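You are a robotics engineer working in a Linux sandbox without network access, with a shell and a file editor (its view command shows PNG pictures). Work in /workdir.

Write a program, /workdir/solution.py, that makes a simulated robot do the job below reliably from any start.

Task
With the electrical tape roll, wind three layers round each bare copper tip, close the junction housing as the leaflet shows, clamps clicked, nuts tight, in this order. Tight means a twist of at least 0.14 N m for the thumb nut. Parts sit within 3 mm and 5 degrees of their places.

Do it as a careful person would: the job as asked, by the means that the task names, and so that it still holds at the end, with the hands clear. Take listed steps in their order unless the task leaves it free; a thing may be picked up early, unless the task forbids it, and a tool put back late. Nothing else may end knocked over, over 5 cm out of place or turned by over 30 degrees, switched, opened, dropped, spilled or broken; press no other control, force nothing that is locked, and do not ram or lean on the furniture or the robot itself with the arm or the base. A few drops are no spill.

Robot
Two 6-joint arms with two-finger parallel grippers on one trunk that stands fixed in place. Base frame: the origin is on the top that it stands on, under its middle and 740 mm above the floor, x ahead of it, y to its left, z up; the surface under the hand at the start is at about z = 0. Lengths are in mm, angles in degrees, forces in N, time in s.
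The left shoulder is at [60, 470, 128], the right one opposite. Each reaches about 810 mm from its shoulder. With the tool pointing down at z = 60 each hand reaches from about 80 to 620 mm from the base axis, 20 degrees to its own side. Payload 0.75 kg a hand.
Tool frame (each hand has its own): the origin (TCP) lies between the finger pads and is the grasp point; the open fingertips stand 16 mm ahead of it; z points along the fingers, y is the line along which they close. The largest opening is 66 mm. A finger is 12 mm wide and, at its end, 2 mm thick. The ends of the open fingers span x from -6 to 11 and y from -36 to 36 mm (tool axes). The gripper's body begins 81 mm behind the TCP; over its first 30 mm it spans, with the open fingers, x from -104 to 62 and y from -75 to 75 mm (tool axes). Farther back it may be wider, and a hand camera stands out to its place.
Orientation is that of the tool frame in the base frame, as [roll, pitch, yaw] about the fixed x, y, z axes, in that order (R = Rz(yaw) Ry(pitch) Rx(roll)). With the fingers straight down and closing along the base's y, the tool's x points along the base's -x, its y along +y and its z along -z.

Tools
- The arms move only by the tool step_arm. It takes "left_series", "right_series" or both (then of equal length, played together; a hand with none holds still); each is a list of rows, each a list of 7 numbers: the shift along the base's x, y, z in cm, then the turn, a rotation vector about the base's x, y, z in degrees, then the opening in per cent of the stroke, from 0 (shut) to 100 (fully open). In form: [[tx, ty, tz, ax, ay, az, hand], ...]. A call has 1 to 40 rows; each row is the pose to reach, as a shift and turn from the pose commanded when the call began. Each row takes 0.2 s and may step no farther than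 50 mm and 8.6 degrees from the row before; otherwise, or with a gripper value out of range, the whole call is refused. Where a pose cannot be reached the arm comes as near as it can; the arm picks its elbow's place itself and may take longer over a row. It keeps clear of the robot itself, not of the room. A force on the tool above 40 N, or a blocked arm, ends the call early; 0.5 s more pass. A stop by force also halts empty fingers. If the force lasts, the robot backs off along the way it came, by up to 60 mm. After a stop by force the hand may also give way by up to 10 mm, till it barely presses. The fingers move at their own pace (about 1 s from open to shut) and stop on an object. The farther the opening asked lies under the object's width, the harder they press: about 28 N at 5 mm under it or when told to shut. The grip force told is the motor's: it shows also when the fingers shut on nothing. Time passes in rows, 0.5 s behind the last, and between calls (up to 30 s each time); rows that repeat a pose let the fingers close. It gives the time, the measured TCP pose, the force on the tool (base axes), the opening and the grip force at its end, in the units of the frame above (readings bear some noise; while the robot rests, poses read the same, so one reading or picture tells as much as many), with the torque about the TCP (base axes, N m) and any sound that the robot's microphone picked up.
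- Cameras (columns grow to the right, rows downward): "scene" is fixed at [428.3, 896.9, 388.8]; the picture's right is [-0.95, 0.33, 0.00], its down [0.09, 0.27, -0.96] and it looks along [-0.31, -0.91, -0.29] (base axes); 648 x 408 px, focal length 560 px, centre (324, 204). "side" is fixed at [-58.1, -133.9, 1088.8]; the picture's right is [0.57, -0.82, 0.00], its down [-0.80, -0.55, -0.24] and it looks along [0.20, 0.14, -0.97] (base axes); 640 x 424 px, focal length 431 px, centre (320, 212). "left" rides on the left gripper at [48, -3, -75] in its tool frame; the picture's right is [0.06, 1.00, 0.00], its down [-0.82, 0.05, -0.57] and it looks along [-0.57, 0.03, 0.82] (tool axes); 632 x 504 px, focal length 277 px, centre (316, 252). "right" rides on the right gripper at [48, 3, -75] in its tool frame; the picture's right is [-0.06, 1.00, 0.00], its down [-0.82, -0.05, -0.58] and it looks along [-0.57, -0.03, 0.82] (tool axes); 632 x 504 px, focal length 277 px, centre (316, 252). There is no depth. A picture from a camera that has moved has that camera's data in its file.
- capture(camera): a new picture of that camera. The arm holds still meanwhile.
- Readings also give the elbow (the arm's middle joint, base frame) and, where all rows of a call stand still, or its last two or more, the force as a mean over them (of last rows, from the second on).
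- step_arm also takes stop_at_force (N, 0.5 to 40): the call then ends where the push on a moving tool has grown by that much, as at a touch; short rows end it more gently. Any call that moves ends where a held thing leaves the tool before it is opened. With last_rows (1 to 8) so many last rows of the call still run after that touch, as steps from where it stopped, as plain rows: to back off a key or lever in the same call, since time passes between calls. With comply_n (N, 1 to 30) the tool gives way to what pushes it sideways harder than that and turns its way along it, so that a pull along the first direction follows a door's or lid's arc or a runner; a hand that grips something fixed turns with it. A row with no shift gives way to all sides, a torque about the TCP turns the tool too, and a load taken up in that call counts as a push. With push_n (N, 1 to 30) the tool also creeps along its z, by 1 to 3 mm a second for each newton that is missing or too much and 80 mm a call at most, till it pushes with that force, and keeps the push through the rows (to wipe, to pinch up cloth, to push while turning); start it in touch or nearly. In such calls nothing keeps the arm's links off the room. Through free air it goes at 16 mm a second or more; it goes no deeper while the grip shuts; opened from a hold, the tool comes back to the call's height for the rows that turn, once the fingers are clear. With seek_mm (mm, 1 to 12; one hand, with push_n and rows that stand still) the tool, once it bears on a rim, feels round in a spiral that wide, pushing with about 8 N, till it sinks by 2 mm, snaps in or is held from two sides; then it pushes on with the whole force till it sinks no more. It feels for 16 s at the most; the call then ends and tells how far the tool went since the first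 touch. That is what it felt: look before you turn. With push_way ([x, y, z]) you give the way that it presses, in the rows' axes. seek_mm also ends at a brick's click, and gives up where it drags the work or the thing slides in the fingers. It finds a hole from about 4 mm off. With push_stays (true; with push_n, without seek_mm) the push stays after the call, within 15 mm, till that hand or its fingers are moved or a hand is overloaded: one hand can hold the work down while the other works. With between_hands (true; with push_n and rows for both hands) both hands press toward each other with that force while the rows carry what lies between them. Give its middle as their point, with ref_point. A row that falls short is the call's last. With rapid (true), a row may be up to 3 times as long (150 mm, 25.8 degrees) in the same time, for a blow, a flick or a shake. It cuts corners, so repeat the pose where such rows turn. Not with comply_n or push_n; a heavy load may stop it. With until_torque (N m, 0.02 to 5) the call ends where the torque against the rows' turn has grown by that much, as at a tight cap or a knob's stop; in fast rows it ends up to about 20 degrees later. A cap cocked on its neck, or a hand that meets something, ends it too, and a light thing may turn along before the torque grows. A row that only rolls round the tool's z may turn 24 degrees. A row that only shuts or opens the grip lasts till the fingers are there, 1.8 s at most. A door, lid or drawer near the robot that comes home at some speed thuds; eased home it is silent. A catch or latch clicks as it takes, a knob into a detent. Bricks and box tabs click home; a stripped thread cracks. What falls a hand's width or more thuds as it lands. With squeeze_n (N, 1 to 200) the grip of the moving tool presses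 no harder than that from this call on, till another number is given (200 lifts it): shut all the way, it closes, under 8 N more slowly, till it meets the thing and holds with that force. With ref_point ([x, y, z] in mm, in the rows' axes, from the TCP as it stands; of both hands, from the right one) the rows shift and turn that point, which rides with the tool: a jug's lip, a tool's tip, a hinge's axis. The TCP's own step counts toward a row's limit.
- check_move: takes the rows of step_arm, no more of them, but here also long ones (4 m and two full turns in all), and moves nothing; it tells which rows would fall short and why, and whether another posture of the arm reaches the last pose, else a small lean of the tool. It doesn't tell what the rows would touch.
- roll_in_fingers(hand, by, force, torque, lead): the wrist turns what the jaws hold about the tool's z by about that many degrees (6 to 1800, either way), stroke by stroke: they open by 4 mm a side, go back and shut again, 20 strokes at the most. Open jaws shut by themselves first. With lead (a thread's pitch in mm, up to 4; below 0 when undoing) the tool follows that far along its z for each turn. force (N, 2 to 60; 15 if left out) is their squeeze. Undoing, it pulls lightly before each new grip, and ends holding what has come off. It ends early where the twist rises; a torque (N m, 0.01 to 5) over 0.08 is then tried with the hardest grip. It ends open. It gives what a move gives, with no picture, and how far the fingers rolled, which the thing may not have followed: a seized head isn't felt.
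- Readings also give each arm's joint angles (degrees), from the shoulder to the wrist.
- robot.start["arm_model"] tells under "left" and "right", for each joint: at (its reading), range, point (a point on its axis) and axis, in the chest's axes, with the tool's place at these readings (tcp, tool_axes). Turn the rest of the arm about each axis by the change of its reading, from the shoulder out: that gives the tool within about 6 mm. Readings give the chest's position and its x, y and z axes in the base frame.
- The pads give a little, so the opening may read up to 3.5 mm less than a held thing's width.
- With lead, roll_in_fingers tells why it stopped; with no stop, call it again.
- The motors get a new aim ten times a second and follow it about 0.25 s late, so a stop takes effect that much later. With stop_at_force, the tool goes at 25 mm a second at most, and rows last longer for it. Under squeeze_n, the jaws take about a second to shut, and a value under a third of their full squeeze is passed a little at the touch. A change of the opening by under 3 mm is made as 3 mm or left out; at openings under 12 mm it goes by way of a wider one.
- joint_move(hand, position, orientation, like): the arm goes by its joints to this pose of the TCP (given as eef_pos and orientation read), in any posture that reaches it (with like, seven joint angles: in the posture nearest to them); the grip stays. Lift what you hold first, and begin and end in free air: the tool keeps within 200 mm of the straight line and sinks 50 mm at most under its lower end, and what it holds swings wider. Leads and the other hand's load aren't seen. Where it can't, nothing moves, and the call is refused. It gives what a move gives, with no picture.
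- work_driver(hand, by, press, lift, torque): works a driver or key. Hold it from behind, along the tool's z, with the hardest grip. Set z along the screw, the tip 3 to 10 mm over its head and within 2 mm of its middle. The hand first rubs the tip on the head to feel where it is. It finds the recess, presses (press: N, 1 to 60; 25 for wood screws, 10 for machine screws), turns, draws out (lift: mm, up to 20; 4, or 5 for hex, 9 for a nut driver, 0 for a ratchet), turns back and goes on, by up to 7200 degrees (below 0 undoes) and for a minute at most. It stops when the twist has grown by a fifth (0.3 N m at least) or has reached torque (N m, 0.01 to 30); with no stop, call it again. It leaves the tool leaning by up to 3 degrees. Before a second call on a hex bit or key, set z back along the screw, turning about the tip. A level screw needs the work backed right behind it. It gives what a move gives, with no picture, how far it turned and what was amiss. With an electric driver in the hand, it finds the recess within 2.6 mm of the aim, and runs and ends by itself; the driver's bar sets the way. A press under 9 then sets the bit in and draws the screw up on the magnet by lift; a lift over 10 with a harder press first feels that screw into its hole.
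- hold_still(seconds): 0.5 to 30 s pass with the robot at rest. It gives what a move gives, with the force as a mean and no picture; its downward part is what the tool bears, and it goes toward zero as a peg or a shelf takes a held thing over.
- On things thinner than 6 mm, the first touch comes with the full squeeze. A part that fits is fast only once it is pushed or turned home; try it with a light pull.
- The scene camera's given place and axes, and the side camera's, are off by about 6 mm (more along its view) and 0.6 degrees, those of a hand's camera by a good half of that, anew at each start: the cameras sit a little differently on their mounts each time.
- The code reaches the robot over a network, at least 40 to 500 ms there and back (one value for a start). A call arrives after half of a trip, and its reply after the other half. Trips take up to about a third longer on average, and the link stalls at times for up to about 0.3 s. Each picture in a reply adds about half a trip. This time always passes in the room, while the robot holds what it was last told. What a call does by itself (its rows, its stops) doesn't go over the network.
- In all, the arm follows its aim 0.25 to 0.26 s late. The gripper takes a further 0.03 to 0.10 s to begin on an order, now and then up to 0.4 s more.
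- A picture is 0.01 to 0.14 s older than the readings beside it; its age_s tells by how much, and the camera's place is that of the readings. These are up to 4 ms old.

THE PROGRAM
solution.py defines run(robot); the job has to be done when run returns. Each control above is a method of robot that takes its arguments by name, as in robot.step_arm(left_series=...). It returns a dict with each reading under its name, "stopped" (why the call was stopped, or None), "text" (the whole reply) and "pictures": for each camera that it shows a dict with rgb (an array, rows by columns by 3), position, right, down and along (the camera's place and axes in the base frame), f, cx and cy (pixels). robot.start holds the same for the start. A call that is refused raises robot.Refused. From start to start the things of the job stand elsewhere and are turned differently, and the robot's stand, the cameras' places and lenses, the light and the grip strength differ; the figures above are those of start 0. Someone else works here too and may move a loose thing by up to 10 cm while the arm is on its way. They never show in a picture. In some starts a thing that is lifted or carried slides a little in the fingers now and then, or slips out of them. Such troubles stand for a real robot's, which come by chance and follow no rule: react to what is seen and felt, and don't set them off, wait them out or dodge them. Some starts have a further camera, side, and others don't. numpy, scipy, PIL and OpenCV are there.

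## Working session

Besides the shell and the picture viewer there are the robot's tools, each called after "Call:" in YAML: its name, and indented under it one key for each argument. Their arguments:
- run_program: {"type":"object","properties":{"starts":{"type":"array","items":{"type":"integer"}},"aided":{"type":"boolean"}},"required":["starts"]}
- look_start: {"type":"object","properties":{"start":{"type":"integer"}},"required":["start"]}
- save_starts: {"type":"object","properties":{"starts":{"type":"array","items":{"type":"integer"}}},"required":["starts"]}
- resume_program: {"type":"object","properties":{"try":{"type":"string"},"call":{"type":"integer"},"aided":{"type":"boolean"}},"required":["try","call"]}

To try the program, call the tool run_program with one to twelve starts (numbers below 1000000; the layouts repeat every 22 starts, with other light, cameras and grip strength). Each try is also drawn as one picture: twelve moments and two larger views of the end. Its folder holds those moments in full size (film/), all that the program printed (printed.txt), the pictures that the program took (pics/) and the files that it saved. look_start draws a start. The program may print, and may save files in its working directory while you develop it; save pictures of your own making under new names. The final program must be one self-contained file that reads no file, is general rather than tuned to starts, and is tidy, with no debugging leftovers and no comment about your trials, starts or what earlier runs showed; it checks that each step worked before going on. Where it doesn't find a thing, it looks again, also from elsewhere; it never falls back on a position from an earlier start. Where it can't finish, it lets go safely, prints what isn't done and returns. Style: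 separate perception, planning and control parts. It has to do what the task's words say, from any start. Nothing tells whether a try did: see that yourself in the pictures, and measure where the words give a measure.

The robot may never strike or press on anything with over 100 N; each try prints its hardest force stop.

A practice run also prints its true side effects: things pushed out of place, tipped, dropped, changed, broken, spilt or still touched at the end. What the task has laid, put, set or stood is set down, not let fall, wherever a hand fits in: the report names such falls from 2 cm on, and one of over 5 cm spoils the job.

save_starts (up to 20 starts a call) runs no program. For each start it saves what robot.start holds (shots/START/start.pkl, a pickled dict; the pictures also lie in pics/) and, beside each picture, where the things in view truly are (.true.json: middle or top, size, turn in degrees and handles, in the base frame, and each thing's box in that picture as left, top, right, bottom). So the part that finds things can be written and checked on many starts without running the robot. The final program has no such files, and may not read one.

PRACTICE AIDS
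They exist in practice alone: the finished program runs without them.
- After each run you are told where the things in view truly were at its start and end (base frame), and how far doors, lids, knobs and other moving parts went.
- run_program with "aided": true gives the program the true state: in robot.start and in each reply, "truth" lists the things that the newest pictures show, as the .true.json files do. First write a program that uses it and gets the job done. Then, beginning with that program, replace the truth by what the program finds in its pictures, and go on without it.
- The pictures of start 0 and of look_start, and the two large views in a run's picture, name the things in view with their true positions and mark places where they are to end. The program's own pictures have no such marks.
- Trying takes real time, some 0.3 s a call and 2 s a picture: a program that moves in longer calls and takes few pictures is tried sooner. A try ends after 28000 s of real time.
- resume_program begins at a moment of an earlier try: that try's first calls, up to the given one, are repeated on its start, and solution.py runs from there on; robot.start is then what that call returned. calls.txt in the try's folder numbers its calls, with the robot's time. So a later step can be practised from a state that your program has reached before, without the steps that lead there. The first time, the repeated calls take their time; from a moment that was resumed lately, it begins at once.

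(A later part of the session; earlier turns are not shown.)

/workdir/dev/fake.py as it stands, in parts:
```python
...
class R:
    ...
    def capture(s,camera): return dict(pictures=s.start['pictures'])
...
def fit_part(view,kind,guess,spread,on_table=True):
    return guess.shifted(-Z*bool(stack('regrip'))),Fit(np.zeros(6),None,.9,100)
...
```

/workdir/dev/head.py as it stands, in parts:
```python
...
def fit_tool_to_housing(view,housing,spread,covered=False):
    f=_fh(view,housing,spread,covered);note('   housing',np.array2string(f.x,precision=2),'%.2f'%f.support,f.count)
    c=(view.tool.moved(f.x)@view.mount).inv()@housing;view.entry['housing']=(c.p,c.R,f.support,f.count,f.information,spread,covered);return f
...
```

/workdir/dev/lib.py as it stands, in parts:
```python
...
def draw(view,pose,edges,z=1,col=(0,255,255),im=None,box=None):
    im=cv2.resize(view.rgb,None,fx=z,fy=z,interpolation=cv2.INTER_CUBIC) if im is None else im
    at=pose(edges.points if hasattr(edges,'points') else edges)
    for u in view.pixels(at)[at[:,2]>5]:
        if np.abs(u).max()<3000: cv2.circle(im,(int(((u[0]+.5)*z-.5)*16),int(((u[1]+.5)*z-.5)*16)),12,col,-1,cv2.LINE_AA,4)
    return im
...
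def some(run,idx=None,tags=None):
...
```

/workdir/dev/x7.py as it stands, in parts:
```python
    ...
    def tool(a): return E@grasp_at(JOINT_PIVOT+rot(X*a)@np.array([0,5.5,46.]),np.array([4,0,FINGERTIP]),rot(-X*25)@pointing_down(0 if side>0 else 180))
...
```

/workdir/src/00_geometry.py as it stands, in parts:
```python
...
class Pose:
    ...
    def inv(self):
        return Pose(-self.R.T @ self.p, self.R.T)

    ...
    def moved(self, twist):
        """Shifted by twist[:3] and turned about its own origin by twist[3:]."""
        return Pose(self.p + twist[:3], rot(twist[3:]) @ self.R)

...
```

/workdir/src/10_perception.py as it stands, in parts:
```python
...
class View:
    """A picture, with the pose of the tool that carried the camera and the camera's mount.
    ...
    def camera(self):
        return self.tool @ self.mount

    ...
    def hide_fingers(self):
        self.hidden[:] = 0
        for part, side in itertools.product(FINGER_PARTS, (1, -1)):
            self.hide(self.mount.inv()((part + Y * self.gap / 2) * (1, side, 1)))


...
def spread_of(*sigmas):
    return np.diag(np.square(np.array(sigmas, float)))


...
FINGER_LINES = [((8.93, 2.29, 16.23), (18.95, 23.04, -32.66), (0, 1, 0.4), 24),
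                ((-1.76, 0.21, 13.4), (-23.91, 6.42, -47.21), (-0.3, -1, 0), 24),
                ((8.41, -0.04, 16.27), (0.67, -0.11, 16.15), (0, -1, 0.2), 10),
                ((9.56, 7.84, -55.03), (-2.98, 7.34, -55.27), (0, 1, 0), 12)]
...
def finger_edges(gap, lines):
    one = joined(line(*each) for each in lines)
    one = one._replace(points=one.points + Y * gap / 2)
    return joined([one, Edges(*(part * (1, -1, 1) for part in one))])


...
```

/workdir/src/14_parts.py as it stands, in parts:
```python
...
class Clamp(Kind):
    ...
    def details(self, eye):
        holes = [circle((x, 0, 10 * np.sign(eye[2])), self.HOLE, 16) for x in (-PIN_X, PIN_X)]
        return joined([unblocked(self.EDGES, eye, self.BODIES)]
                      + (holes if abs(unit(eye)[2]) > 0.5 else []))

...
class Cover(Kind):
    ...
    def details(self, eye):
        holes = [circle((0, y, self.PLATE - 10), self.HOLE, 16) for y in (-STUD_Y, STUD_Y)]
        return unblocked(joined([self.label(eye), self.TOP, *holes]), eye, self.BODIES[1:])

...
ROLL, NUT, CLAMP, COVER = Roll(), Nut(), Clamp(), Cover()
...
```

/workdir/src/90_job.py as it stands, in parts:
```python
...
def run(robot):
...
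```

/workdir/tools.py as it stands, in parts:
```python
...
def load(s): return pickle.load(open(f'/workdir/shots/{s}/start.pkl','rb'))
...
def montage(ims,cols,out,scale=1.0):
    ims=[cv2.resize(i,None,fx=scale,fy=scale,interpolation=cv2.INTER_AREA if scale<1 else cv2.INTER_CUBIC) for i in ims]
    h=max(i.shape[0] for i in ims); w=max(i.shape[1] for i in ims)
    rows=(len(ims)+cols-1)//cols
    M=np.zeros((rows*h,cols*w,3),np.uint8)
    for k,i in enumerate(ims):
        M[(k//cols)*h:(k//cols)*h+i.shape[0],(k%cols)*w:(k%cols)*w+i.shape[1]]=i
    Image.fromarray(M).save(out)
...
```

```bash
cd /workdir && for s in 45 48 49 51 54 58; do echo == $s; grep -n "^plan\|TROUBLE\|>>\|TIGHTEN\|bare_c" runs/017_start$s/trace.txt | grep -v "torque against\|twist against" | cut -c1-190; done
```

```text
== 45
70:plan tape roll [ 103.7 -304.9    9.3] -> 7.4 right direct [172.7   0.8   0. ] 49 [-0.2 -0.1 -1. ] [ 0.2  0.2 -1. ] 2.0s
235:    bare_copper False
492:    bare_copper False
649:plan lead clamp [ 75.1 321.2   7.8] -> 7.0 left stop [340. 140.   8.] 20 [ 0.1  0.4 -0.9] [ 0.5  0.  -0.9] 10.7s
650:plan lead clamp [ 45.2 196.5   7.5] -> 7.0 left stop [300.   0.   8.] 40 [ 0. -0. -1.] [-0. -0. -1.] 10.8s
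679:plan lead clamp [340.8 139.2   8. ] -> 9.5 left stop [340. 140.  10.] 40 [-0.   0.6 -0.8] [ 0.4  0.7 -0.6] 12.6s
680:plan lead clamp [ 45.2 196.5   7.5] -> 7.9 left stop [300. -80.  10.] 40 [-0.4 -0.7 -0.6] [-0.3 -0.6 -0.8] 17.2s
711:plan lead clamp [339.9 140.1  10. ] -> 10.6 left direct [171.9 113.3  21.9] 40 [ 0.  0. -1.] [ 0.  0. -1.] 0.2s
712:plan lead clamp [ 45.2 196.5   7.5] -> 7.9 left stop [300. -80.  10.] 40 [-0.4 -0.7 -0.6] [-0.3 -0.6 -0.8] 11.0s
757:  >> 662.1 l heard: snap
764:plan lead clamp [ 45.2 196.5   7.5] -> 7.8 left stop [300. -80.  10.] 40 [-0.4 -0.7 -0.6] [-0.3 -0.6 -0.8] 12.5s
800:plan lead clamp [300.3 -81.1  10. ] -> 10.6 right direct [ 173.5 -111.7   21.9] 40 [ 0.  0. -1.] [ 0.  0. -1.] 0.2s
853:  >> 781.6 r heard: snap | stopped in row 7 (right hand): the force on the tool passed its limit at 42 N (the readings are from after the stop); the commanded pose is now the measured on
860:plan cover [174.9 295.2   9.2] -> 11.4 left direct [172.7   0.8  57.6] 30 [ 0.  0. -1.] [ 0.  0. -1.] 0.0s
866:plan cover [174.9 295.2   9.2] -> 11.4 left direct [172.7   0.8  57.6] 30 [ 0.  0. -1.] [ 0.  0. -1.] 0.0s
904:plan thumb nut [ 169.  -213.3    7.4] -> 11.5 right direct [172.3  64.8  66.5] 22 [-0.  0. -1.] [ 0.  0. -1.] 1.3s
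905:plan thumb nut [  47.9 -161.8    7.7] -> 11.4 right direct [172.3  64.8  66.5] 22 [-0. -0. -1.] [ 0.  0. -1.] 1.3s
985:  >> 969.0 r stopped in row 21 (right hand): the torque grew by the amount asked; the commanded pose is now the measured one
997:TIGHTEN True z 59.5 [-0.01, -0.06, 0.01, -0.01, 0.27, 0.31, 0.32, 0.41] [([180.0, 64.0, 60.0], 0, 61.0), ([55.0, -162.0, 8.0], 0, 9.0)]
1003:plan thumb nut [  47.9 -161.8    7.7] -> 11.4 right direct [173.2 -63.2  66.5] 22 [-0. -0. -1.] [ 0.  0. -1.] 1.1s
1081:  >> 1124.0 r stopped in row 20 (right hand): the torque grew by the amount asked; the commanded pose is now the measured one
1109:TIGHTEN False z 59.2 [0.11, 0.1, 0.11, 0.06, 0.09, 0.1, 0.05, 0.1, 0.1, 0.13, 0.09, 0.08] [([180.0, 64.0, 60.0], 0, 61.0), ([180.0, -64.0, 60.0], 0, -129.0)]
1116:  >> 1161.3 r stopped in row 4 (right hand): the torque grew by the amount asked; the commanded pose is now the measured one
1131:TIGHTEN True z 59.3 [0.04, -0.08, -0.05, -0.02, -0.08, 0.2, 0.26, 0.2, 0.32, 0.36, 0.42] [([180.0, 64.0, 60.0], 0, 61.0), ([180.0, -64.0, 60.0], 0, -174.0)]
== 48
70:plan tape roll [ 193.1 -366.2    9.5] -> 8.4 right direct [180.2 -50.    0. ] 49 [-0.  0. -1.] [ 0.  0. -1.] 2.8s
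252:    bare_copper False
510:    bare_copper False
624:plan tape roll [ 204.7 -355.3    7.3] -> 9.4 right direct [ 193.9 -368.6    7.3] 49 [-0.3 -0.4 -0.9] [-0.3 -0.4 -0.9] 0.9s
690:plan lead clamp [ 22.3 340.6   5.9] -> 5.9 left stop [140. 160.   8.] 20 [-0.   0.5 -0.9] [-0.4 -0.2 -0.9] 11.0s
691:plan lead clamp [ 78.5 221.7   7.4] -> 7.3 left stop [360. -60.  10.] 40 [ 0.4  0.5 -0.8] [ 0.7 -0.4 -0.6] 11.3s
725:plan lead clamp [ 22.3 340.6   5.9] -> 5.9 left stop [360. 100.   8.] 20 [-0.   0.5 -0.9] [ 0.2  0.4 -0.9] 12.6s
726:plan lead clamp [360.8 -61.1  10. ] -> 11.2 right direct [182.2  62.5  21.9] 40 [ 0.  0. -1.] [ 0.  0. -1.] 0.2s
777:  >> 707.4 r heard: snap
784:plan lead clamp [ 22.3 340.6   5.9] -> 5.9 left stop [360. 100.   8.] 20 [-0.   0.5 -0.9] [ 0.2  0.4 -0.9] 12.5s
815:plan lead clamp [360.  100.2   8. ] -> 7.3 left stop [300. -20.   8.] 40 [ 0.  0. -1.] [-0. -0. -1.] 14.8s
844:plan lead clamp [300.3 -20.5   8. ] -> 7.3 right direct [ 178.3 -162.4   21.9] 40 [-0.3  0.6 -0.8] [ 0.   0.8 -0.6] 13.0s
893:  >> 895.2 r heard: snap | stopped in row 6 (right hand): the force on the tool passed its limit at 43 N (the readings are from after the stop); the commanded pose is now the measured on
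900:plan cover [251.9 274.7   9.3] -> 11.3 left direct [180.2 -50.   57.6] 30 [ 0. -0. -1.] [ 0.  0. -1.] 0.0s
909:plan cover [251.9 274.7   9.3] -> 11.3 left direct [180.2 -50.   57.6] 30 [ 0. -0. -1.] [ 0.  0. -1.] 0.0s
951:plan thumb nut [  30.8 -236.4    7.7] -> 11.5 right direct [181.3  14.   66.5] 22 [-0.  0. -1.] [ 0.  0. -1.] 1.0s
952:plan thumb nut [ 85.1 -26.    7.6] -> 8.0 right stop [ 300. -100.    8.] 22 [-0.2  0.  -1. ] [-0.1 -0.2 -1. ] 5.3s
1056:TIGHTEN True z 58.9 [0.28, 0.26, 0.22, 0.14, 0.14, 0.17, 0.08, 0.04, -0.05, 0.19, 0.32, 0.4] [([180.0, 14.0, 60.0], 0, -110.0), ([85.0, -26.0, 8.0], 0, -36.0)]
1062:plan thumb nut [ 85.1 -26.    7.6] -> 8.0 right stop [ 300. -100.    8.] 22 [-0.2  0.  -1. ] [-0.1 -0.2 -1. ] 5.8s
1093:plan thumb nut [300.  -99.5   8. ] -> 11.5 right direct [ 179.1 -113.9   66.5] 22 [ 0.  0. -1.] [ 0.  0. -1.] 1.0s
1168:  >> 1322.4 r stopped in row 21 (right hand): the torque grew by the amount asked; the commanded pose is now the measured one
1196:TIGHTEN False z 58.9 [0.18, 0.17, 0.16, 0.21, 0.21, 0.21, 0.26, 0.28, 0.18, 0.15, 0.12, 0.12] [([180.0, 14.0, 60.0], 0, -110.0), ([180.0, -114.0, 60.0], 0, -84.0)]
1203:  >> 1364.1 r stopped in row 5 (right hand): the torque grew by the amount asked; the commanded pose is now the measured one
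1223:TIGHTEN True z 59.0 [0.11, 0.05, 0.02, 0.13, 0.15, 0.21, 0.23, 0.25, 0.33, 0.39, 0.39, 0.45] [([180.0, 14.0, 60.0], 0, -110.0), ([180.0, -114.0, 60.0], 0, -146.0)]
== 49
71:plan tape roll [ 284.6 -423.9    9.6] -> 8.4 right direct [ 176.7 -102.     0. ] 49 [-0.  0. -1.] [ 0.  0. -1.] 1.9s
241:    bare_copper False
493:    bare_copper False
647:plan lead clamp [ 86.8 181.2   8. ] -> 7.3 left stop [300.  20.   8.] 40 [-0. -0. -1.] [ 0. -0. -1.] 11.2s
648:plan lead clamp [ 93.2 103.1   7.6] -> 6.9 left stop [300. -60.   8.] 40 [-0.  0. -1.] [ 0. -0. -1.] 16.5s
684:plan lead clamp [300.1  19.8   8. ] -> 8.4 left stop [160. 220.  10.] 40 [-0.4 -0.7 -0.6] [ 0.6  0.3 -0.8] 17.6s
685:plan lead clamp [ 93.2 103.1   7.6] -> 7.2 left stop [120. 100.   8.] 40 [-0.  0. -1.] [ 0.  0. -1.] 18.7s
718:plan lead clamp [159.7 221.1  10. ] -> 10.6 left direct [175.5  10.5  21.9] 40 [ 0.  0. -1.] [ 0.  0. -1.] 0.2s
719:plan lead clamp [ 93.2 103.1   7.6] -> 6.9 left stop [300. -60.   8.] 40 [-0.  0. -1.] [ 0. -0. -1.] 18.9s
761:  >> 783.6 l heard: snap
768:plan lead clamp [ 93.2 103.1   7.6] -> 8.2 right stop [ 300. -220.    8.] 40 [-0.  0. -1.] [-0. -0. -1.] 14.1s
792:TROUBLE the right clamp Trouble('no clear way for the right hand to [ 300. -215.   42.]') 835.0
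841:plan lead clamp [300.8 -60.4   7.9] -> 8.0 right stop [ 300. -220.    8.] 20 [ 0.  0. -1.] [ 0. -0. -1.] 13.7s
879:plan lead clamp [ 298.8 -219.3    8. ] -> 8.4 right direct [ 177.9 -214.5   21.9] 40 [-0.3 -0.6 -0.8] [-0.   0.8 -0.6] 0.2s
926:  >> 1041.4 r heard: snap | stopped in row 4 (right hand): the force on the tool passed its limit at 47 N (the readings are from after the stop); the commanded pose is now the measured o
933:plan cover [256.  209.   10.4] -> 10.2 left direct [ 176.7 -102.    57.6] 30 [ 0.  -0.3 -1. ] [ 0.  -0.3 -1. ] 0.0s
940:plan cover [256.  209.   10.4] -> 10.2 left direct [ 176.7 -102.    57.6] 30 [ 0.  -0.3 -1. ] [ 0.  -0.3 -1. ] 0.0s
985:plan thumb nut [  78.  -347.2    7.9] -> 2.2 right stop [ 340. -180.    8.] 22 [ 0.  -0.6 -0.8] [ 0.2 -0.6 -0.8] 5.4s
986:plan thumb nut [  25.4 -238.4    8.1] -> 11.4 right direct [176.  -38.   66.5] 22 [-0. -0. -1.] [ 0.  0. -1.] 1.1s
1062:  >> 1272.5 r stopped in row 21 (right hand): the torque grew by the amount asked; the commanded pose is now the measured one
1074:TIGHTEN True z 59.4 [0.01, -0.05, 0.0, 0.1, 0.25, 0.32, 0.38, 0.43] [([81.0, -343.0, 8.0], 0, 135.0), ([180.0, -36.0, 60.0], 0, -78.0)]
1080:plan thumb nut [  78.  -347.2    7.9] -> 1.7 right stop [ 340. -180.    8.] 22 [ 0.  -0.6 -0.8] [ 0.2 -0.6 -0.8] 6.6s
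1114:plan thumb nut [ 339.6 -179.7    8. ] -> 11.5 right direct [ 177.4 -166.    66.5] 22 [ 0.  0. -1.] [ 0.  0. -1.] 1.1s
1192:  >> 1496.5 r stopped in row 19 (right hand): the torque grew by the amount asked; the commanded pose is now the measured one
1212:TIGHTEN True z 59.1 [0.24, 0.23, 0.21, 0.19, 0.15, 0.07, 0.08, 0.0, 0.13, 0.31, 0.32, 0.41] [([180.0, -164.0, 60.0], 0, -18.0), ([180.0, -36.0, 60.0], 0, -78.0)]
== 51
70:plan tape roll [ 133.9 -241.5    8.9] -> 7.3 right direct [179.8  -1.9   0. ] 49 [-0.1  0.2 -1. ] [ 0.2  0.2 -1. ] 2.0s
236:    bare_copper False
500:    bare_copper False
657:plan lead clamp [ 78.5 323.9   7.2] -> 5.3 left stop [300. 340.   8.] 20 [-0.3  0.3 -0.9] [-0.2  0.4 -0.9] 11.0s
658:plan lead clamp [ 72.8 197.1   7. ] -> 7.4 left stop [120. 200.   8.] 40 [-0.  0. -1.] [ 0.  0. -1.] 11.1s
687:plan lead clamp [ 78.5 323.9   7.2] -> 5.3 left stop [300. 340.   8.] 20 [-0.3  0.3 -0.9] [-0.2  0.4 -0.9] 14.2s
688:plan lead clamp [120.  201.3   8. ] -> 7.4 left direct [181.3 110.6  21.9] 40 [ 0.6 -0.3 -0.8] [-0.  -0.8 -0.6] 0.2s
699:  >> 581.6 l stopped in row 4 (left hand): the force on the tool passed its limit at 44 N (the readings are from after the stop); the commanded pose is now the measured one
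731:  >> 623.5 l heard: snap
738:plan lead clamp [ 78.5 323.9   7.2] -> 5.3 left stop [120. 200.   8.] 20 [-0.3  0.3 -0.9] [-0.2 -0.4 -0.9] 17.0s
776:plan lead clamp [121.2 198.8   8. ] -> 8.6 left stop [280. 260.  10.] 40 [ 0.6 -0.3 -0.8] [-0.4 -0.7 -0.6] 19.0s
789:  >> 719.1 l stopped in row 4 (left hand): the force on the tool passed its limit at 61 N (the readings are from after the stop); the commanded pose is now the measured one
811:plan lead clamp [279.7 259.6  10. ] -> 9.1 left direct [ 178.3 -114.4   21.9] 40 [-0.2 -0.3 -0.9] [-0.  -0.3 -0.9] 0.2s
869:  >> 812.8 r heard: snap | stopped in row 7 (right hand): the force on the tool passed its limit at 42 N (the readings are from after the stop); the commanded pose is now the measured on
876:plan cover [186.7 322.2   9.9] -> 10.0 left direct [179.8  -1.9  57.6] 30 [ 0.   0.2 -1. ] [-0.  -0.3 -1. ] 0.0s
883:plan cover [186.7 322.2   9.9] -> 10.0 left direct [179.8  -1.9  57.6] 30 [ 0.   0.2 -1. ] [-0.  -0.3 -1. ] 0.0s
932:plan thumb nut [ 291.5 -305.5    7.2] -> 11.5 right direct [180.7  62.1  66.5] 22 [ 0.  0. -1.] [ 0.  0. -1.] 1.2s
933:plan thumb nut [  12.3 -106.4    7.8] -> 8.1 left direct [180.7  62.1  66.5] 22 [-0.  0. -1.] [ 0.  0. -1.] 1.3s
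1028:  >> 1047.6 r stopped in row 21 (right hand): the torque grew by the amount asked; the commanded pose is now the measured one
1041:TIGHTEN True z 59.4 [-0.01, -0.06, 0.08, -0.02, 0.03, -0.02, 0.18, 0.36, 0.43] [([180.0, 64.0, 60.0], 0, -74.0), ([15.0, -106.0, 8.0], 0, 16.0)]
1047:plan thumb nut [  12.3 -106.4    7.8] -> 8.1 left direct [178.9 -65.9  66.5] 22 [-0.  0. -1.] [ 0.  0. -1.] 1.1s
1050:TROUBLE the right nut Trouble('no clear way for the left hand to [  12. -107.   61.]') 1073.7
1084:plan thumb nut [  12.  -106.7    7.6] -> 8.2 left direct [178.9 -65.9  66.5] 22 [-0.  0. -1.] [ 0.  0. -1.] 1.1s
1087:TROUBLE the right nut Trouble('no clear way for the left hand to [  12. -107.   61.]') 1120.5
1121:plan thumb nut [  12.3 -106.4    7.9] -> 8.1 left direct [178.9 -65.9  66.5] 22 [-0. -0. -1.] [ 0.  0. -1.] 1.1s
1124:TROUBLE the right nut Trouble('no clear way for the left hand to [  12. -107.   61.]') 1167.2
1158:plan thumb nut [  12.2 -106.8    8. ] -> 8.2 left direct [178.9 -65.9  66.5] 22 [-0. -0. -1.] [ 0.  0. -1.] 1.1s
1161:TROUBLE the right nut Trouble('no clear way for the left hand to [  12. -107.   61.]') 1214.5
== 54
70:plan tape roll [  42.1 -290.     8.5] -> 7.4 right direct [178.5  -4.    0. ] 49 [ 0.2 -0.2 -1. ] [ 0.2  0.2 -1. ] 2.1s
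232:    bare_copper False
494:    bare_copper False
652:plan lead clamp [ 15.3 104.8   7.4] -> 7.6 left stop [160. 280.  10.] 40 [ 0.5 -0.5 -0.6] [ 0.6  0.3 -0.8] 11.1s
653:plan lead clamp [ 40.2 329.9   6.2] -> 4.5 left stop [120. 200.   8.] 20 [ 0.3  0.3 -0.9] [ 0.4 -0.2 -0.9] 11.0s
681:plan lead clamp [160.2 279.3  10. ] -> 10.6 left direct [179.  108.5  21.9] 40 [ 0.  0. -1.] [ 0.  0. -1.] 0.2s
682:plan lead clamp [ 40.2 329.9   6.2] -> 4.5 left stop [340. 140.   8.] 20 [ 0.3  0.3 -0.9] [ 0.   0.5 -0.9] 11.0s
726:  >> 571.1 l heard: snap
733:plan lead clamp [ 40.2 329.9   6.2] -> 4.7 left stop [340. 140.   8.] 20 [ 0.3  0.3 -0.9] [ 0.2  0.4 -0.9] 11.3s
766:plan lead clamp [339.8 139.4   8. ] -> 6.8 left stop [300.   0.   8.] 40 [ 0.  0. -1.] [-0. -0. -1.] 20.1s
795:plan lead clamp [299.9  -1.2   8. ] -> 9.2 right stop [ 140. -220.   10.] 40 [-0.4  0.7 -0.6] [ 0.6 -0.  -0.8] 13.2s
831:plan lead clamp [ 140.5 -220.6   10. ] -> 10.6 right direct [ 178.  -116.5   21.9] 40 [ 0.  0. -1.] [ 0.  0. -1.] 0.2s
872:  >> 760.3 r heard: snap
879:plan cover [267.2 313.5  10.3] -> 10.9 left direct [178.5  -4.   57.6] 30 [-0. -0. -1.] [ 0.  0. -1.] 0.0s
885:plan cover [267.2 313.5  10.3] -> 10.9 left direct [178.5  -4.   57.6] 30 [-0. -0. -1.] [ 0.  0. -1.] 0.1s
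928:plan thumb nut [ 177.6 -276.8    7.4] -> 11.5 right direct [178.8  60.   66.5] 22 [ 0.  0. -1.] [ 0.  0. -1.] 1.2s
929:plan thumb nut [ 210.6 -351.4    7.3] -> 11.5 right direct [178.8  60.   66.5] 22 [ 0.  0. -1.] [ 0.  0. -1.] 1.2s
1020:  >> 960.2 r stopped in row 17 (right hand): the torque grew by the amount asked; the commanded pose is now the measured one
1038:TIGHTEN True z 59.2 [0.04, 0.06, 0.19, 0.12, 0.1, 0.11, -0.02, 0.07, 0.28, 0.31, 0.39, 0.45] [([216.0, -354.0, 8.0], 0, 67.0), ([180.0, 64.0, 60.0], 0, -2.0)]
1044:plan thumb nut [ 210.6 -351.4    7.3] -> 11.5 right direct [178.2 -68.   66.5] 22 [ 0.  0. -1.] [ 0.  0. -1.] 1.0s
1148:TIGHTEN False z 59.4 [0.07, 0.07, 0.1, 0.1, 0.08, 0.11, 0.09, 0.09, 0.11, 0.09, 0.05, 0.11] [([180.0, -64.0, 61.0], 0, 111.0), ([180.0, 64.0, 60.0], 0, -2.0)]
1156:  >> 1141.9 r stopped in row 3 (right hand): the torque grew by the amount asked; the commanded pose is now the measured one
1184:TIGHTEN False z 59.2 [0.24, 0.24, 0.25, 0.26, 0.2, 0.24, 0.19, 0.25, 0.13, 0.15, 0.13, 0.13] [([180.0, -64.0, 60.0], 0, 17.0), ([180.0, 64.0, 60.0], 0, -2.0)]
1192:  >> 1175.9 r stopped in row 9 (right hand): the torque grew by the amount asked; the commanded pose is now the measured one
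1206:TIGHTEN True z 58.9 [-0.02, -0.09, 0.05, 0.05, 0.01, 0.08, 0.01, 0.23, 0.39, 0.49] [([180.0, -64.0, 60.0], 0, -80.0), ([180.0, 64.0, 60.0], 0, -2.0)]
== 58
70:plan tape roll [  48.3 -291.7    8.5] -> 7.4 right direct [180.2  -2.9   0. ] 49 [-0.1 -0.2 -1. ] [ 0.2  0.2 -1. ] 2.4s
247:    bare_copper False
506:    bare_copper False
663:plan lead clamp [278.1 -58.4   8. ] -> 7.3 left stop [240. 240.   8.] 40 [ 0.  0. -1.] [ 0. -0. -1.] 17.2s
664:plan lead clamp [ 47.2 325.7   7.7] -> 7.3 left stop [240. 240.   8.] 20 [-0.3  0.4 -0.9] [-0.2 -0.4 -0.9] 12.6s
700:plan lead clamp [ 46.1 326.1   7.5] -> 7.3 left stop [240. 240.   8.] 20 [-0.3  0.4 -0.9] [-0.2 -0.4 -0.9] 16.2s
701:plan lead clamp [ 331.7 -101.6    7.9] -> 7.2 right stop [ 140. -220.    8.] 40 [ 0.  0. -1.] [ 0.  0. -1.] 19.3s
712:  >> 674.8 l stopped in row 2 (left hand): the force on the tool passed its limit at 43 N (the readings are from after the stop); the commanded pose is now the measured one
714:TROUBLE the left clamp Trouble('the left hand was held up: stopped in row 2 (left hand): the force on the tool passed its limit at 43 N (the readings are from after the stop); the comman
750:plan lead clamp [ 47.1 325.9   7.4] -> 7.3 left stop [240. 240.   8.] 20 [-0.3  0.4 -0.9] [-0.2 -0.4 -0.9] 19.7s
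751:plan lead clamp [ 331.7 -101.     7.8] -> 7.2 right stop [ 140. -220.    8.] 40 [ 0. -0. -1.] [ 0.  0. -1.] 12.7s
765:  >> 767.3 l stopped in row 2 (left hand): the force on the tool passed its limit at 40 N (the readings are from after the stop); the commanded pose is now the measured one
767:TROUBLE the left clamp Trouble('the left hand was held up: stopped in row 2 (left hand): the force on the tool passed its limit at 40 N (the readings are from after the stop); the comman
803:plan lead clamp [ 47.1 326.1   7.2] -> 7.3 left stop [240. 240.   8.] 20 [-0.3  0.4 -0.9] [-0.2 -0.4 -0.9] 15.0s
804:plan lead clamp [331.9 -99.1   7.2] -> 7.2 right stop [ 140. -220.    8.] 40 [ 0.  0. -1.] [ 0.  0. -1.] 13.2s
816:  >> 857.8 l stopped in row 3 (left hand): the force on the tool passed its limit at 42 N (the readings are from after the stop); the commanded pose is now the measured one
818:TROUBLE the left clamp Trouble('the left hand was held up: stopped in row 3 (left hand): the force on the tool passed its limit at 42 N (the readings are from after the stop); the comman
854:plan lead clamp [ 46.1 326.3   7.8] -> 7.3 left stop [240. 240.   8.] 20 [-0.3  0.4 -0.9] [-0.2 -0.4 -0.9] 13.0s
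855:plan lead clamp [ 332.1 -101.2    8.2] -> 7.2 right stop [ 140. -220.    8.] 40 [ 0. -0. -1.] [ 0.  0. -1.] 12.7s
869:  >> 950.1 l stopped in row 3 (left hand): the force on the tool passed its limit at 43 N (the readings are from after the stop); the commanded pose is now the measured one
871:TROUBLE the left clamp Trouble('the left hand was held up: stopped in row 3 (left hand): the force on the tool passed its limit at 43 N (the readings are from after the stop); the comman
```

```bash
cd /workdir && cat > /tmp/b.py <<'E'
import pickle,re,numpy as np
for s in(45,48,49,51,54):
    C=pickle.load(open(f'/workdir/runs/017_start{s}/calls.pkl','rb'));M={c[1]:c for c in C};run=[]
    for l in open(f'/workdir/runs/017_start{s}/trace.txt'):
        if 'roll<tighten' in l: run.append(M[float(l.split()[1])])
        if l.startswith('TIGHTEN'):
            print(s,l.split()[1],' '.join('%d/%.1f'%(100*c[4][2],c[5]) for c in run),'F',np.round(run[-1][3][:2]));run=[]
E
python /tmp/b.py; sed -n 700,714p runs/017_start58/trace.txt | cut -c1-200;  sed -n 688,702p runs/017_start51/trace.txt | cut -c1-200; sed -n 777,792p runs/017_start51/trace.txt | cut -c1-200
```

```text
45 True 27/19.5 31/19.7 32/19.7 41/19.7 F [-0. -1.]
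45 False 12/19.5 10/19.5 13/19.5 9/19.5 5/19.5 7/19.5 8/19.5 13/19.5 11/19.5 10/19.5 11/19.5 6/19.5 9/19.5 10/19.5 5/19.5 10/19.5 10/19.5 13/19.5 9/19.5 8/19.5 F [-0.  3.]
45 True 20/19.5 26/19.5 20/19.5 32/19.7 36/19.7 42/19.7 F [-1. -0.]
48 True 4/20.8 13/20.8 24/20.8 24/20.8 28/20.8 26/21.1 22/21.1 14/21.1 14/20.8 17/20.8 8/20.5 4/20.2 -5/19.8 19/19.5 32/19.5 40/19.8 F [-1.  0.]
48 False 12/19.8 6/19.8 3/19.8 11/19.8 9/19.8 16/19.8 17/19.8 19/19.8 18/19.8 17/19.8 16/19.8 21/19.8 21/19.8 21/19.8 26/19.8 28/19.8 18/19.8 15/19.8 12/19.8 12/19.8 F [2. 3.]
48 True 11/20.5 5/20.2 2/19.8 13/19.8 15/19.5 21/19.5 23/19.5 25/19.5 33/19.5 39/19.5 39/19.8 45/19.8 F [3. 3.]
49 True 25/19.8 32/19.8 38/19.8 43/19.8 F [-0.  1.]
49 True 24/21.0 23/21.0 21/21.0 19/21.0 15/20.7 7/20.4 8/20.4 0/19.8 13/19.8 31/19.8 32/19.8 41/19.8 F [1. 4.]
51 True 3/20.1 -2/19.8 18/19.8 36/19.8 43/20.1 F [ 0. -0.]
54 True 19/21.0 12/20.7 10/20.4 11/20.2 -2/19.9 7/19.6 28/19.6 31/19.6 39/19.6 45/19.6 F [ 0. -2.]
54 False 11/20.7 8/20.7 12/20.7 13/20.7 12/20.7 11/20.7 14/20.7 12/20.7 7/20.7 7/20.7 10/20.7 10/20.7 8/20.7 11/20.7 9/20.7 9/20.7 11/20.7 9/20.7 5/20.7 11/20.7 F [1. 4.]
54 False 9/20.7 9/20.7 6/20.7 6/20.7 8/20.7 11/20.7 9/20.7 11/20.7 24/20.7 24/20.7 25/20.7 26/20.7 20/20.4 24/20.4 19/20.4 25/20.7 13/20.4 15/20.4 13/20.4 13/20.4 F [1. 2.]
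54 True 8/19.9 1/19.9 23/19.6 39/19.6 49/19.9 F [2. 3.]
plan lead clamp [ 46.1 326.1   7.5] -> 7.3 left stop [240. 240.   8.] 20 [-0.3  0.4 -0.9] [-0.2 -0.4 -0.9] 16.2s
plan lead clamp [ 331.7 -101.6    7.9] -> 7.2 right stop [ 140. -220.    8.] 40 [ 0.  0. -1.] [ 0.  0. -1.] 19.3s
  . 662.0 l grip<pick 4 [200.2 400.3 252.5] F [-1.2  0.9 -2.3] g 34.0 
  . 665.6 r travel<pick 14 [ 198.6 -400.7  250.3] F [2.  2.6 1.9] g 66.0 
  . 668.4 l travel<pick 10 [ 57.4 308.5  58.7] F [0.1 3.1 1.4] g 34.0 
#77 l track<pick [ 57.4 308.5  58.7] t 668.4
   fit lead clamp  [ 1.9  5.2  1.6 -0.7  1.3 -0. ] 0.96 189
  . 670.4 l pick<fetch 4 [ 61.  313.6  41. ] F [-0.6 -0.4  2.7] g 34.0 
#78 l track<pick [ 61.  313.6  41. ] t 670.4
   fit lead clamp  [ 0.   0.1 -0.7  1.7 -0.2 -0.1] 0.86 114
  . 672.4 l pick<fetch 4 [ 60.5 314.6  27.8] F [ 2.3  0.8 24.6] g 33.8 
  . 673.7 l pick<fetch 3 [ 60.5 314.2  27.6] F [-0.6  3.8 37.6] g 34.0 
  >> 674.8 l stopped in row 2 (left hand): the force on the tool passed its limit at 43 N (the readings are from after the stop); the commanded pose is now the measured one
  . 675.8 l pick<fetch 3 [ 60.7 314.3  27.7] F [ 1.3 -1.4  2.1] g 34.0 
TROUBLE the left clamp Trouble('the left hand was held up: stopped in row 2 (left hand): the force on the tool passed its limit at 43 N (the readings are from after the stop); the commanded pose is no
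plan lead clamp [120.  201.3   8. ] -> 7.4 left direct [181.3 110.6  21.9] 40 [ 0.6 -0.3 -0.8] [-0.  -0.8 -0.6] 0.2s
  . 565.8 l grip<pick 2 [125.5 199.4  63.8] F [-1.  -2.2 -0.4] g 53.6 
  . 572.4 l travel<pick 29 [109.9 207.2  58. ] F [-0.3 -3.6 -1.5] g 53.6 
#69 l track<pick [109.9 207.2  58. ] t 572.4
   fit lead clamp  [ 1.5 -1.1  0.  -3.  -3.6 -0.8] 0.91 161
  . 575.0 l pick<fetch 8 [110.8 206.8  35.2] F [-1.1 -0.8  2.6] g 53.6 
#70 l track<pick [110.8 206.8  35.2] t 575.0
   fit lead clamp  [ 0.6 -1.2  0.4 -2.6 -2.4 -0.3] 0.80 148
  . 577.6 l pick<fetch 8 [113.3 206.7  19.7] F [-0.1 -1.3  3.2] g 53.6 
  . 578.7 l pick<fetch 2 [111.4 206.1  19.6] F [-0.8 -3.3 -1.5] g 53.6 
  . 580.1 l settle<pick 4 [110.2 205.8  17.2] F [-4.7  3.2 16.1] g 54.0 
  >> 581.6 l stopped in row 4 (left hand): the force on the tool passed its limit at 44 N (the readings are from after the stop); the commanded pose is now the measured one
  . 582.5 l settle<pick 4 [109.9 205.7  17.1] F [-0.9  1.1 -2.5] g 53.6 
  . 584.4 l grip<pick 6 [110.2 205.7  17.3] F [ 1.1 -0.1 -0.3] g 39.5 {'squeeze_n': 200}
  . 586.2 l pick<fetch 6 [110.2 204.4  44.4] F [-0.2  0.3 -4.2] g 39.5 
  . 698.5 l grip<pick 3 [127.9 218.4  59.3] F [-1.2  1.3  1.3] g 53.6 
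  . 707.3 l travel<pick 40 [112.5 207.1  55.9] F [-0.6 -5.6 -1.5] g 53.6 
  . 708.5 l travel<pick 3 [112.3 205.8  55.8] F [-0.6 -4.5 -1.8] g 53.6 
#81 l track<pick [112.3 205.8  55.8] t 708.5
   fit lead clamp  [ 1.4 -0.8 -0.8 -3.  -3.3 -0.1] 0.91 159
  . 711.3 l pick<fetch 9 [113.1 204.1  36.2] F [ 0.3 -0.5  2.9] g 53.6 
  . 712.4 l pick<fetch 2 [111.8 206.   35.6] F [ 0.6  1.7 -1.2] g 53.6 
  . 713.4 l pick<fetch 2 [111.7 204.6  36. ] F [ 0.1  2.5 -0.6] g 53.6 
#82 l track<pick [111.7 204.6  36. ] t 713.4
   fit lead clamp  [ 0.4 -0.3 -0.2 -2.4 -2.6 -0. ] 0.78 139
  . 716.0 l pick<fetch 8 [111.6 204.6  18.6] F [ 1.4 -1.6  2.7] g 53.6 
  . 717.7 l settle<pick 5 [110.8 203.7  15.6] F [-7.6 11.9 34.7] g 54.3 
  >> 719.1 l stopped in row 4 (left hand): the force on the tool passed its limit at 61 N (the readings are from after the stop); the commanded pose is now the measured one
  . 720.0 l settle<pick 4 [110.7 204.   15.8] F [-2.   1.4  3.3] g 54.0 
  . 721.8 l grip<pick 6 [111.5 203.9  16.8] F [-0.7 -0.5  0.7] g 39.5 {'squeeze_n': 200}
  . 723.7 l pick<fetch 6 [111.4 202.9  42.1] F [ 0.7  0.5 -4. ] g 39.5 
```

```bash
cd /workdir && cat > /tmp/c.py <<'E'
exec(open('/workdir/dev/lib.py').read())
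ims=[]
for run,idx in(('017_start58',[77,78]),('017_start51',[69,70])):
    for v in some(run,idx):
        ims.append((255*(v.rgb/255)**.7).astype(np.uint8));print(run,v.i,'q',v.posture,'\n',v.tool.p,'\n',v.tool.R)
montage(ims,2,'/tmp/m.png',0.9)
E
python /tmp/c.py
```

```text
017_start58 77 q [-77.05   6.18 128.19  -7.61  74.07 -14.44] 
 [ 57.4  308.5   58.66] 
 [[-0.5   0.82 -0.29]
 [ 0.72  0.58  0.39]
 [ 0.48 -0.01 -0.88]]
017_start58 78 q [-75.12   8.08 130.72  -8.17  69.25 -11.21] 
 [ 61.05 313.57  41.01] 
 [[-0.5   0.81 -0.3 ]
 [ 0.73  0.58  0.37]
 [ 0.48 -0.04 -0.88]]
017_start51 69 q [-106.04    1.3   137.26   57.99   49.19   61.01] 
 [109.91 207.25  57.97] 
 [[ 0.66 -0.51  0.56]
 [-0.39 -0.86 -0.33]
 [ 0.65 -0.   -0.76]]
017_start51 70 q [-108.41    7.56  140.59   70.33   47.68   45.33] 
 [110.85 206.8   35.22] 
 [[ 0.61 -0.53  0.59]
 [-0.37 -0.85 -0.38]
 [ 0.7   0.01 -0.71]]
```

View /tmp/m.png

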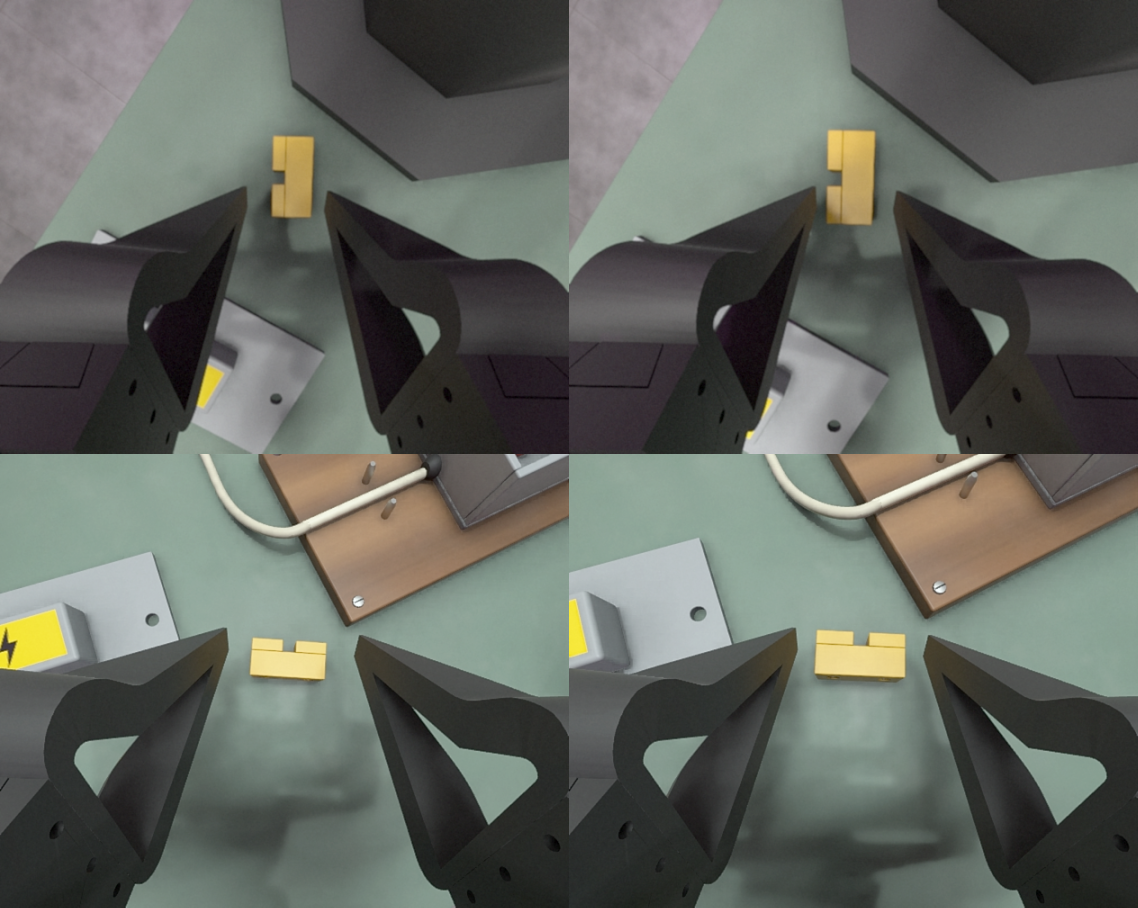

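```bash
cd /workdir && grep -n " 67[0-9]\.[0-9]" runs/017_start58/calls.txt | cut -c1-120 | head; cat > /tmp/c.py <<'E'
exec(open('/workdir/dev/lib.py').read())
for run,idx in(('017_start51',[69,70,81,82]),('017_start58',[77,78])):
    for v in some(run,idx):
        f=fit_tool_to_housing(v,Pose(*v.d['H']),spread_of(6,6,6,3,3,3));print(v.i,f.x,f.support,f.count)
        n,p,R,*_=v.d['parts'][0];P=v.camera@Pose(p,R);print('   part',P.p,P.R[2], 'corrected',((v.tool.moved(f.x)@v.mount)@Pose(p,R)).R[2],((v.tool.moved(f.x)@v.mount)@Pose(p,R)).p)
E
python /tmp/c.py
```

```text
380:380 670.4 s step_arm
381:381 670.6 s capture
382:382 672.4 s step_arm
383:383 673.7 s step_arm
384:384 674.8 s step_arm
385:385 675.8 s joint_move
386:386 677.4 s step_arm
387:387 679.6 s step_arm
69 [-1.31 -0.13 -0.4   0.71  0.58  0.47] 0.9390862944162437 185
   part [121.55 200.22   8.03] [-0.01 -1.   -0.08] corrected [-0.01 -1.   -0.07] [119.78 200.8    7.43]
70 [-1.9   1.07 -0.68  1.08  0.22  0.6 ] 0.8431372549019608 129
   part [122.16 199.01   8.43] [-0.03 -0.99 -0.14] corrected [-0.02 -0.99 -0.13] [120.24 200.7    7.57]
81 [-0.44 -0.52 -0.13  0.43  0.32  0.44] 0.8477157360406091 167
   part [122.57 198.09   7.18] [-0.01 -1.   -0.08] corrected [-0.01 -1.   -0.07] [121.92 198.01   6.94]
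82 [-0.74 -0.3   0.68  0.92 -0.35  0.38] 0.8404907975460123 137
   part [123.   197.79   6.93] [-0.03 -0.99 -0.14] corrected [-0.01 -0.99 -0.13] [122.47 198.03   7.58]
77 [0. 0. 0. 0. 0. 0.] 0.0 0
   part [ 47.95 331.36   9.09] [-0.01 -1.   -0.04] corrected [-0.01 -1.   -0.04] [ 47.95 331.36   9.09]
78 [0. 0. 0. 0. 0. 0.] 0.0 0
   part [ 47.96 331.44   8.43] [-0.04 -1.   -0.02] corrected [-0.04 -1.   -0.02] [ 47.96 331.44   8.43]
```

```bash
cd /workdir && cat > solution.py <<'E'
import numpy as np
from PIL import Image
def run(robot):
    print({k:v for k,v in robot.start.items() if k.startswith('left')})
    for c in ('scene','side','left','right'):
        try: Image.fromarray(robot.capture(camera=c)['pictures'][c]['rgb']).save(c+'_x.png')
        except Exception as e: print(c,e)
E
```

```text
(no output)
```

Call:
resume_program:
  try: "017_start58"
  call: 383
  aided: true

```text
start 58: the program ran to its end; ended at 676 s after 4 calls; force stops 0; side effects: none; picture: runs/018_start58/film.png
truly, at the start (base frame, mm): electrical tape roll middle [49.0, -289.0, 9.0], turned -30.0 degrees; junction housing middle [180.0, 0.0, 29.0], turned -90.0 degrees; junction cover middle [56.0, 210.0, 10.0], turned -173.0 degrees; lead clamp middle [278.0, -56.0, 8.0], turned -16.0 degrees; thumb nut middle [198.0, -353.0, 8.0], turned -50.0 degrees; lead clamp middle [47.0, 328.0, 8.0], turned 35.0 degrees; thumb nut middle [273.0, -298.0, 8.0], turned -119.0 degrees; dead lead plug middle [361.0, 490.0, 8.0], turned -175.0 degrees; jointed plug lead middle [310.0, 281.0, 5.0]; taping card middle [503.0, -280.0, 133.0], turned -104.0 degrees; leaflet middle [492.0, 147.0, 133.0], turned -89.0 degrees; blue twisted joint middle [194.0, -45.0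, 62.0], turned to 0.0 degrees (shut 0.0, open 90.0)
truly, at the end (base frame, mm): electrical tape roll middle [51.0, -289.0, 9.0], turned -27.0 degrees; junction housing middle [180.0, 0.0, 29.0], turned -90.0 degrees; junction cover middle [56.0, 210.0, 10.0], turned -173.0 degrees; lead clamp middle [330.0, -98.0, 8.0], turned -10.0 degrees; thumb nut middle [198.0, -353.0, 8.0], turned -50.0 degrees; lead clamp middle [47.0, 328.0, 8.0], turned 35.0 degrees; thumb nut middle [273.0, -298.0, 8.0], turned -119.0 degrees; jointed plug lead middle [310.0, 281.0, 5.0]; red twisted joint middle [166.0, 7.0, 24.0], turned to 90.0 degrees (shut 0.0, open 90.0); dead lead plug middle [361.0, 490.0, 8.0], turned -175.0 degrees; blue twisted joint middle [194.0, -7.0, 24.0], turned to 90.0 degrees (shut 0.0, open 90.0); taping card middle [503.0, -280.0, 133.0], turned -104.0 degrees
truly, parts that move: blue twisted joint turns from 0 (shut) to 90 (open) degrees: 0 at the start, 0 to 90 on the way, 90 at the end; red twisted joint turns from 0 (shut) to 90 (open) degrees: 0 at the start, 0 to 90 on the way, 90 at the end
{'left_eef_pos': [71.8, 320.6, 17.0], 'left_orientation': [178.6, -30.4, 121.5], 'left_ft_force': [-0.2, 4.1, 37.9], 'left_moment': [0.49, -0.46, 0.23], 'left_finger_gap': 34.0, 'left_grip_force': 0.3, 'left_joint angles': [75.8, 0.6, 0.0, 141.9, 7.9, 67.3, 11.8], 'left_elbow': [75.0, 409.0, 427.0], "left joints allow a turn about the tool's z of": [180.0, -160.0]}
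```

```bash
cd /workdir && ls runs/018_start58 runs/018_start58/pics && python -c "
from tools import *
import glob
ims=[(255*(np.array(Image.open(f))/255)**.6).astype(np.uint8) for f in sorted(glob.glob('runs/018_start58/*_x.png'))]
montage(ims,2,'/tmp/m.png',1.1)"
```

```text
runs/018_start58:
calls.txt
film
film.png
left_x.png
pics
printed.txt
right_x.png
scene_x.png
side_x.png
solution.py

runs/018_start58/pics:
434_scene.json
434_scene.png
435_side.json
435_side.png
436_left.json
436_left.png
437_right.json
437_right.png
```

View /tmp/m.png

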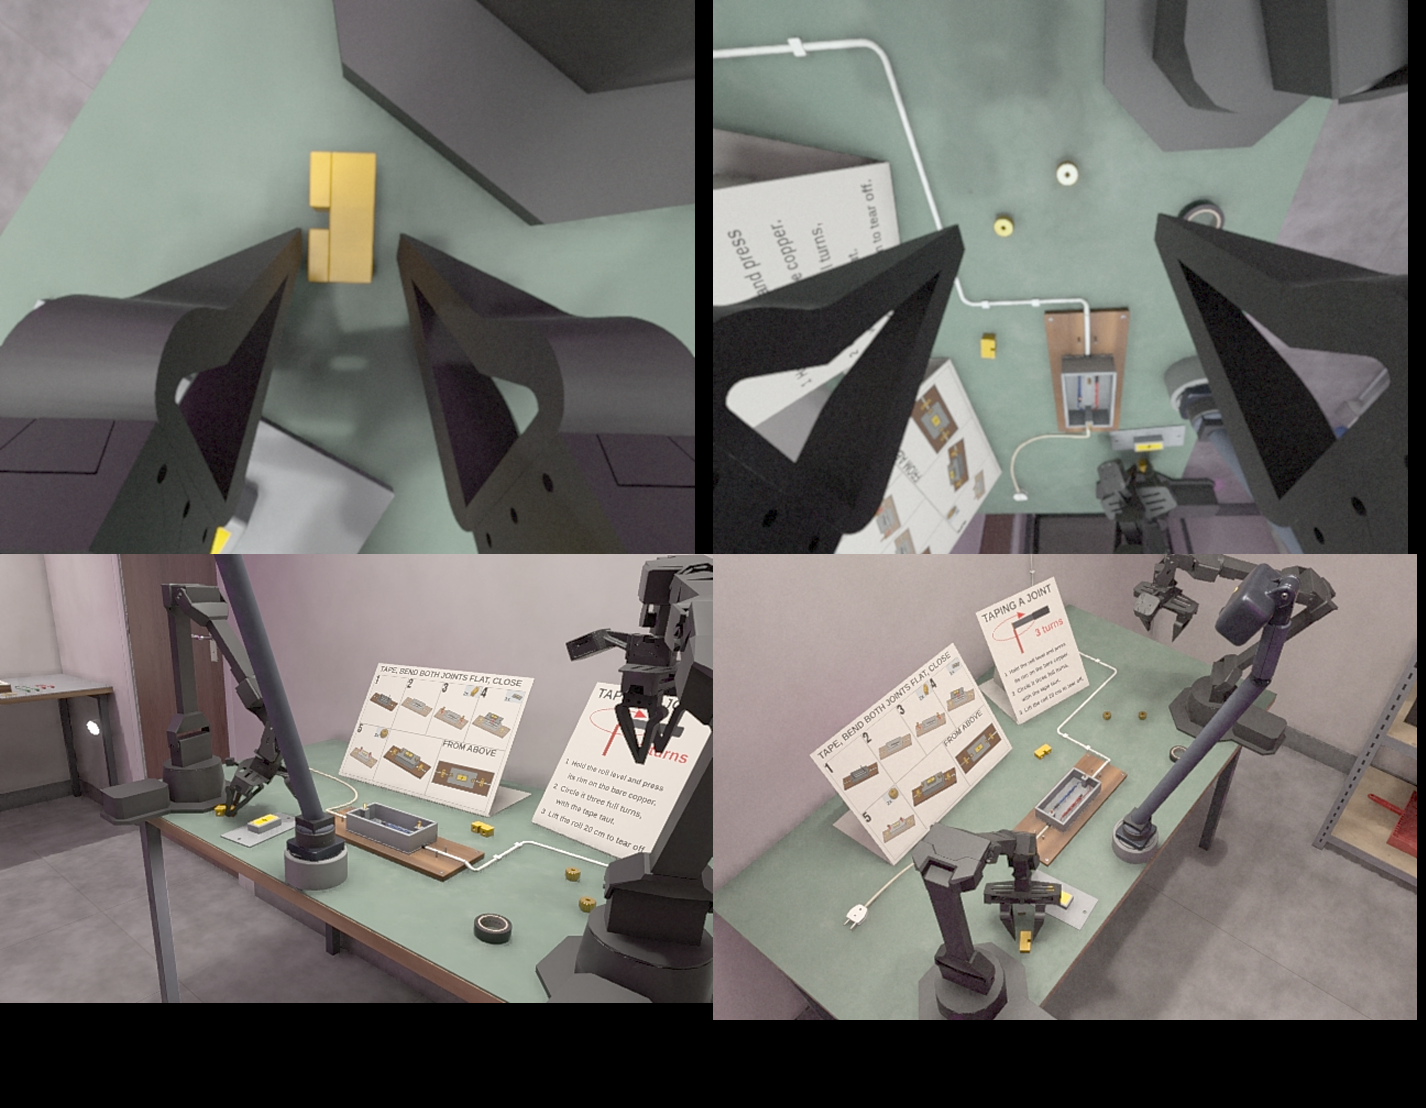

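```bash
cd /workdir && cat > /tmp/c.py <<'E'
exec(open('/workdir/dev/lib.py').read())
v0=list(some('017_start58',[78]))[0]
print('f',v0.f,v0.centre,'mount',v0.mount.p,v0.mount.R)
j=json.load(open('runs/018_start58/pics/436_left.json'));print(j)
rgb=np.array(Image.open('runs/018_start58/left_x.png'))
tool=Pose((60.5,314.2,27.6),v0.tool.R)
v=View(dict(rgb=rgb,f=v0.f,cx=v0.centre[0]+.5,cy=v0.centre[1]+.5),v0.d['table'],tool,v0.mount,34,v0.posture);v.hide_fingers()
n,p,R,*_=v0.d['parts'][0];P=v0.camera@Pose(p,R)
P2,f=fit_part(v,CLAMP,P,spread_of(5,5,3,1.2,1.2,5));print(P.p,P2.p,f.support,f.x)
c=v.camera.inv()@P2
im=draw(v,c,CLAMP.details(c.inv().p),z=4)
im=draw(v,v.mount.inv(),finger_edges(34,FINGER_LINES),z=4,im=im,col=(255,0,0))
Image.fromarray(im[400:1300,800:1800]).save('/tmp/m.png')
print(tool(np.array([[-1,17,16.2],[9,17,16.2],[-1,-17,16.2],[-6,19,16.2]])))
E
python /tmp/c.py; ls runs/018_start58/pics/*true* 2>/dev/null
```

```text
f 277.2 [315.5 251.5] mount [ 53.     0.39 -69.04] [[ 0.03 -0.82 -0.58]
 [ 1.    0.02  0.02]
 [-0.   -0.58  0.82]]
{'position': [66.5, 322.2, 99.0], 'right': [0.8311, 0.5538, 0.0522], 'down': [0.5488, -0.8316, 0.0859], 'along': [0.0909, -0.0428, -0.995], 'f': 277.2, 'cx': 316.0, 'cy': 252.0, 'age_s': 0.04}
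[ 47.96 331.44   8.43] [ 47.93 330.87   8.12] 0.8540145985401459 [-0.03 -0.57 -0.31  0.3  -0.29 -0.14]
[[ 69.9  329.31  12.25]
 [ 64.93 336.57  17.01]
 [ 42.25 309.57  13.53]
 [ 74.01 326.84   9.79]]
```

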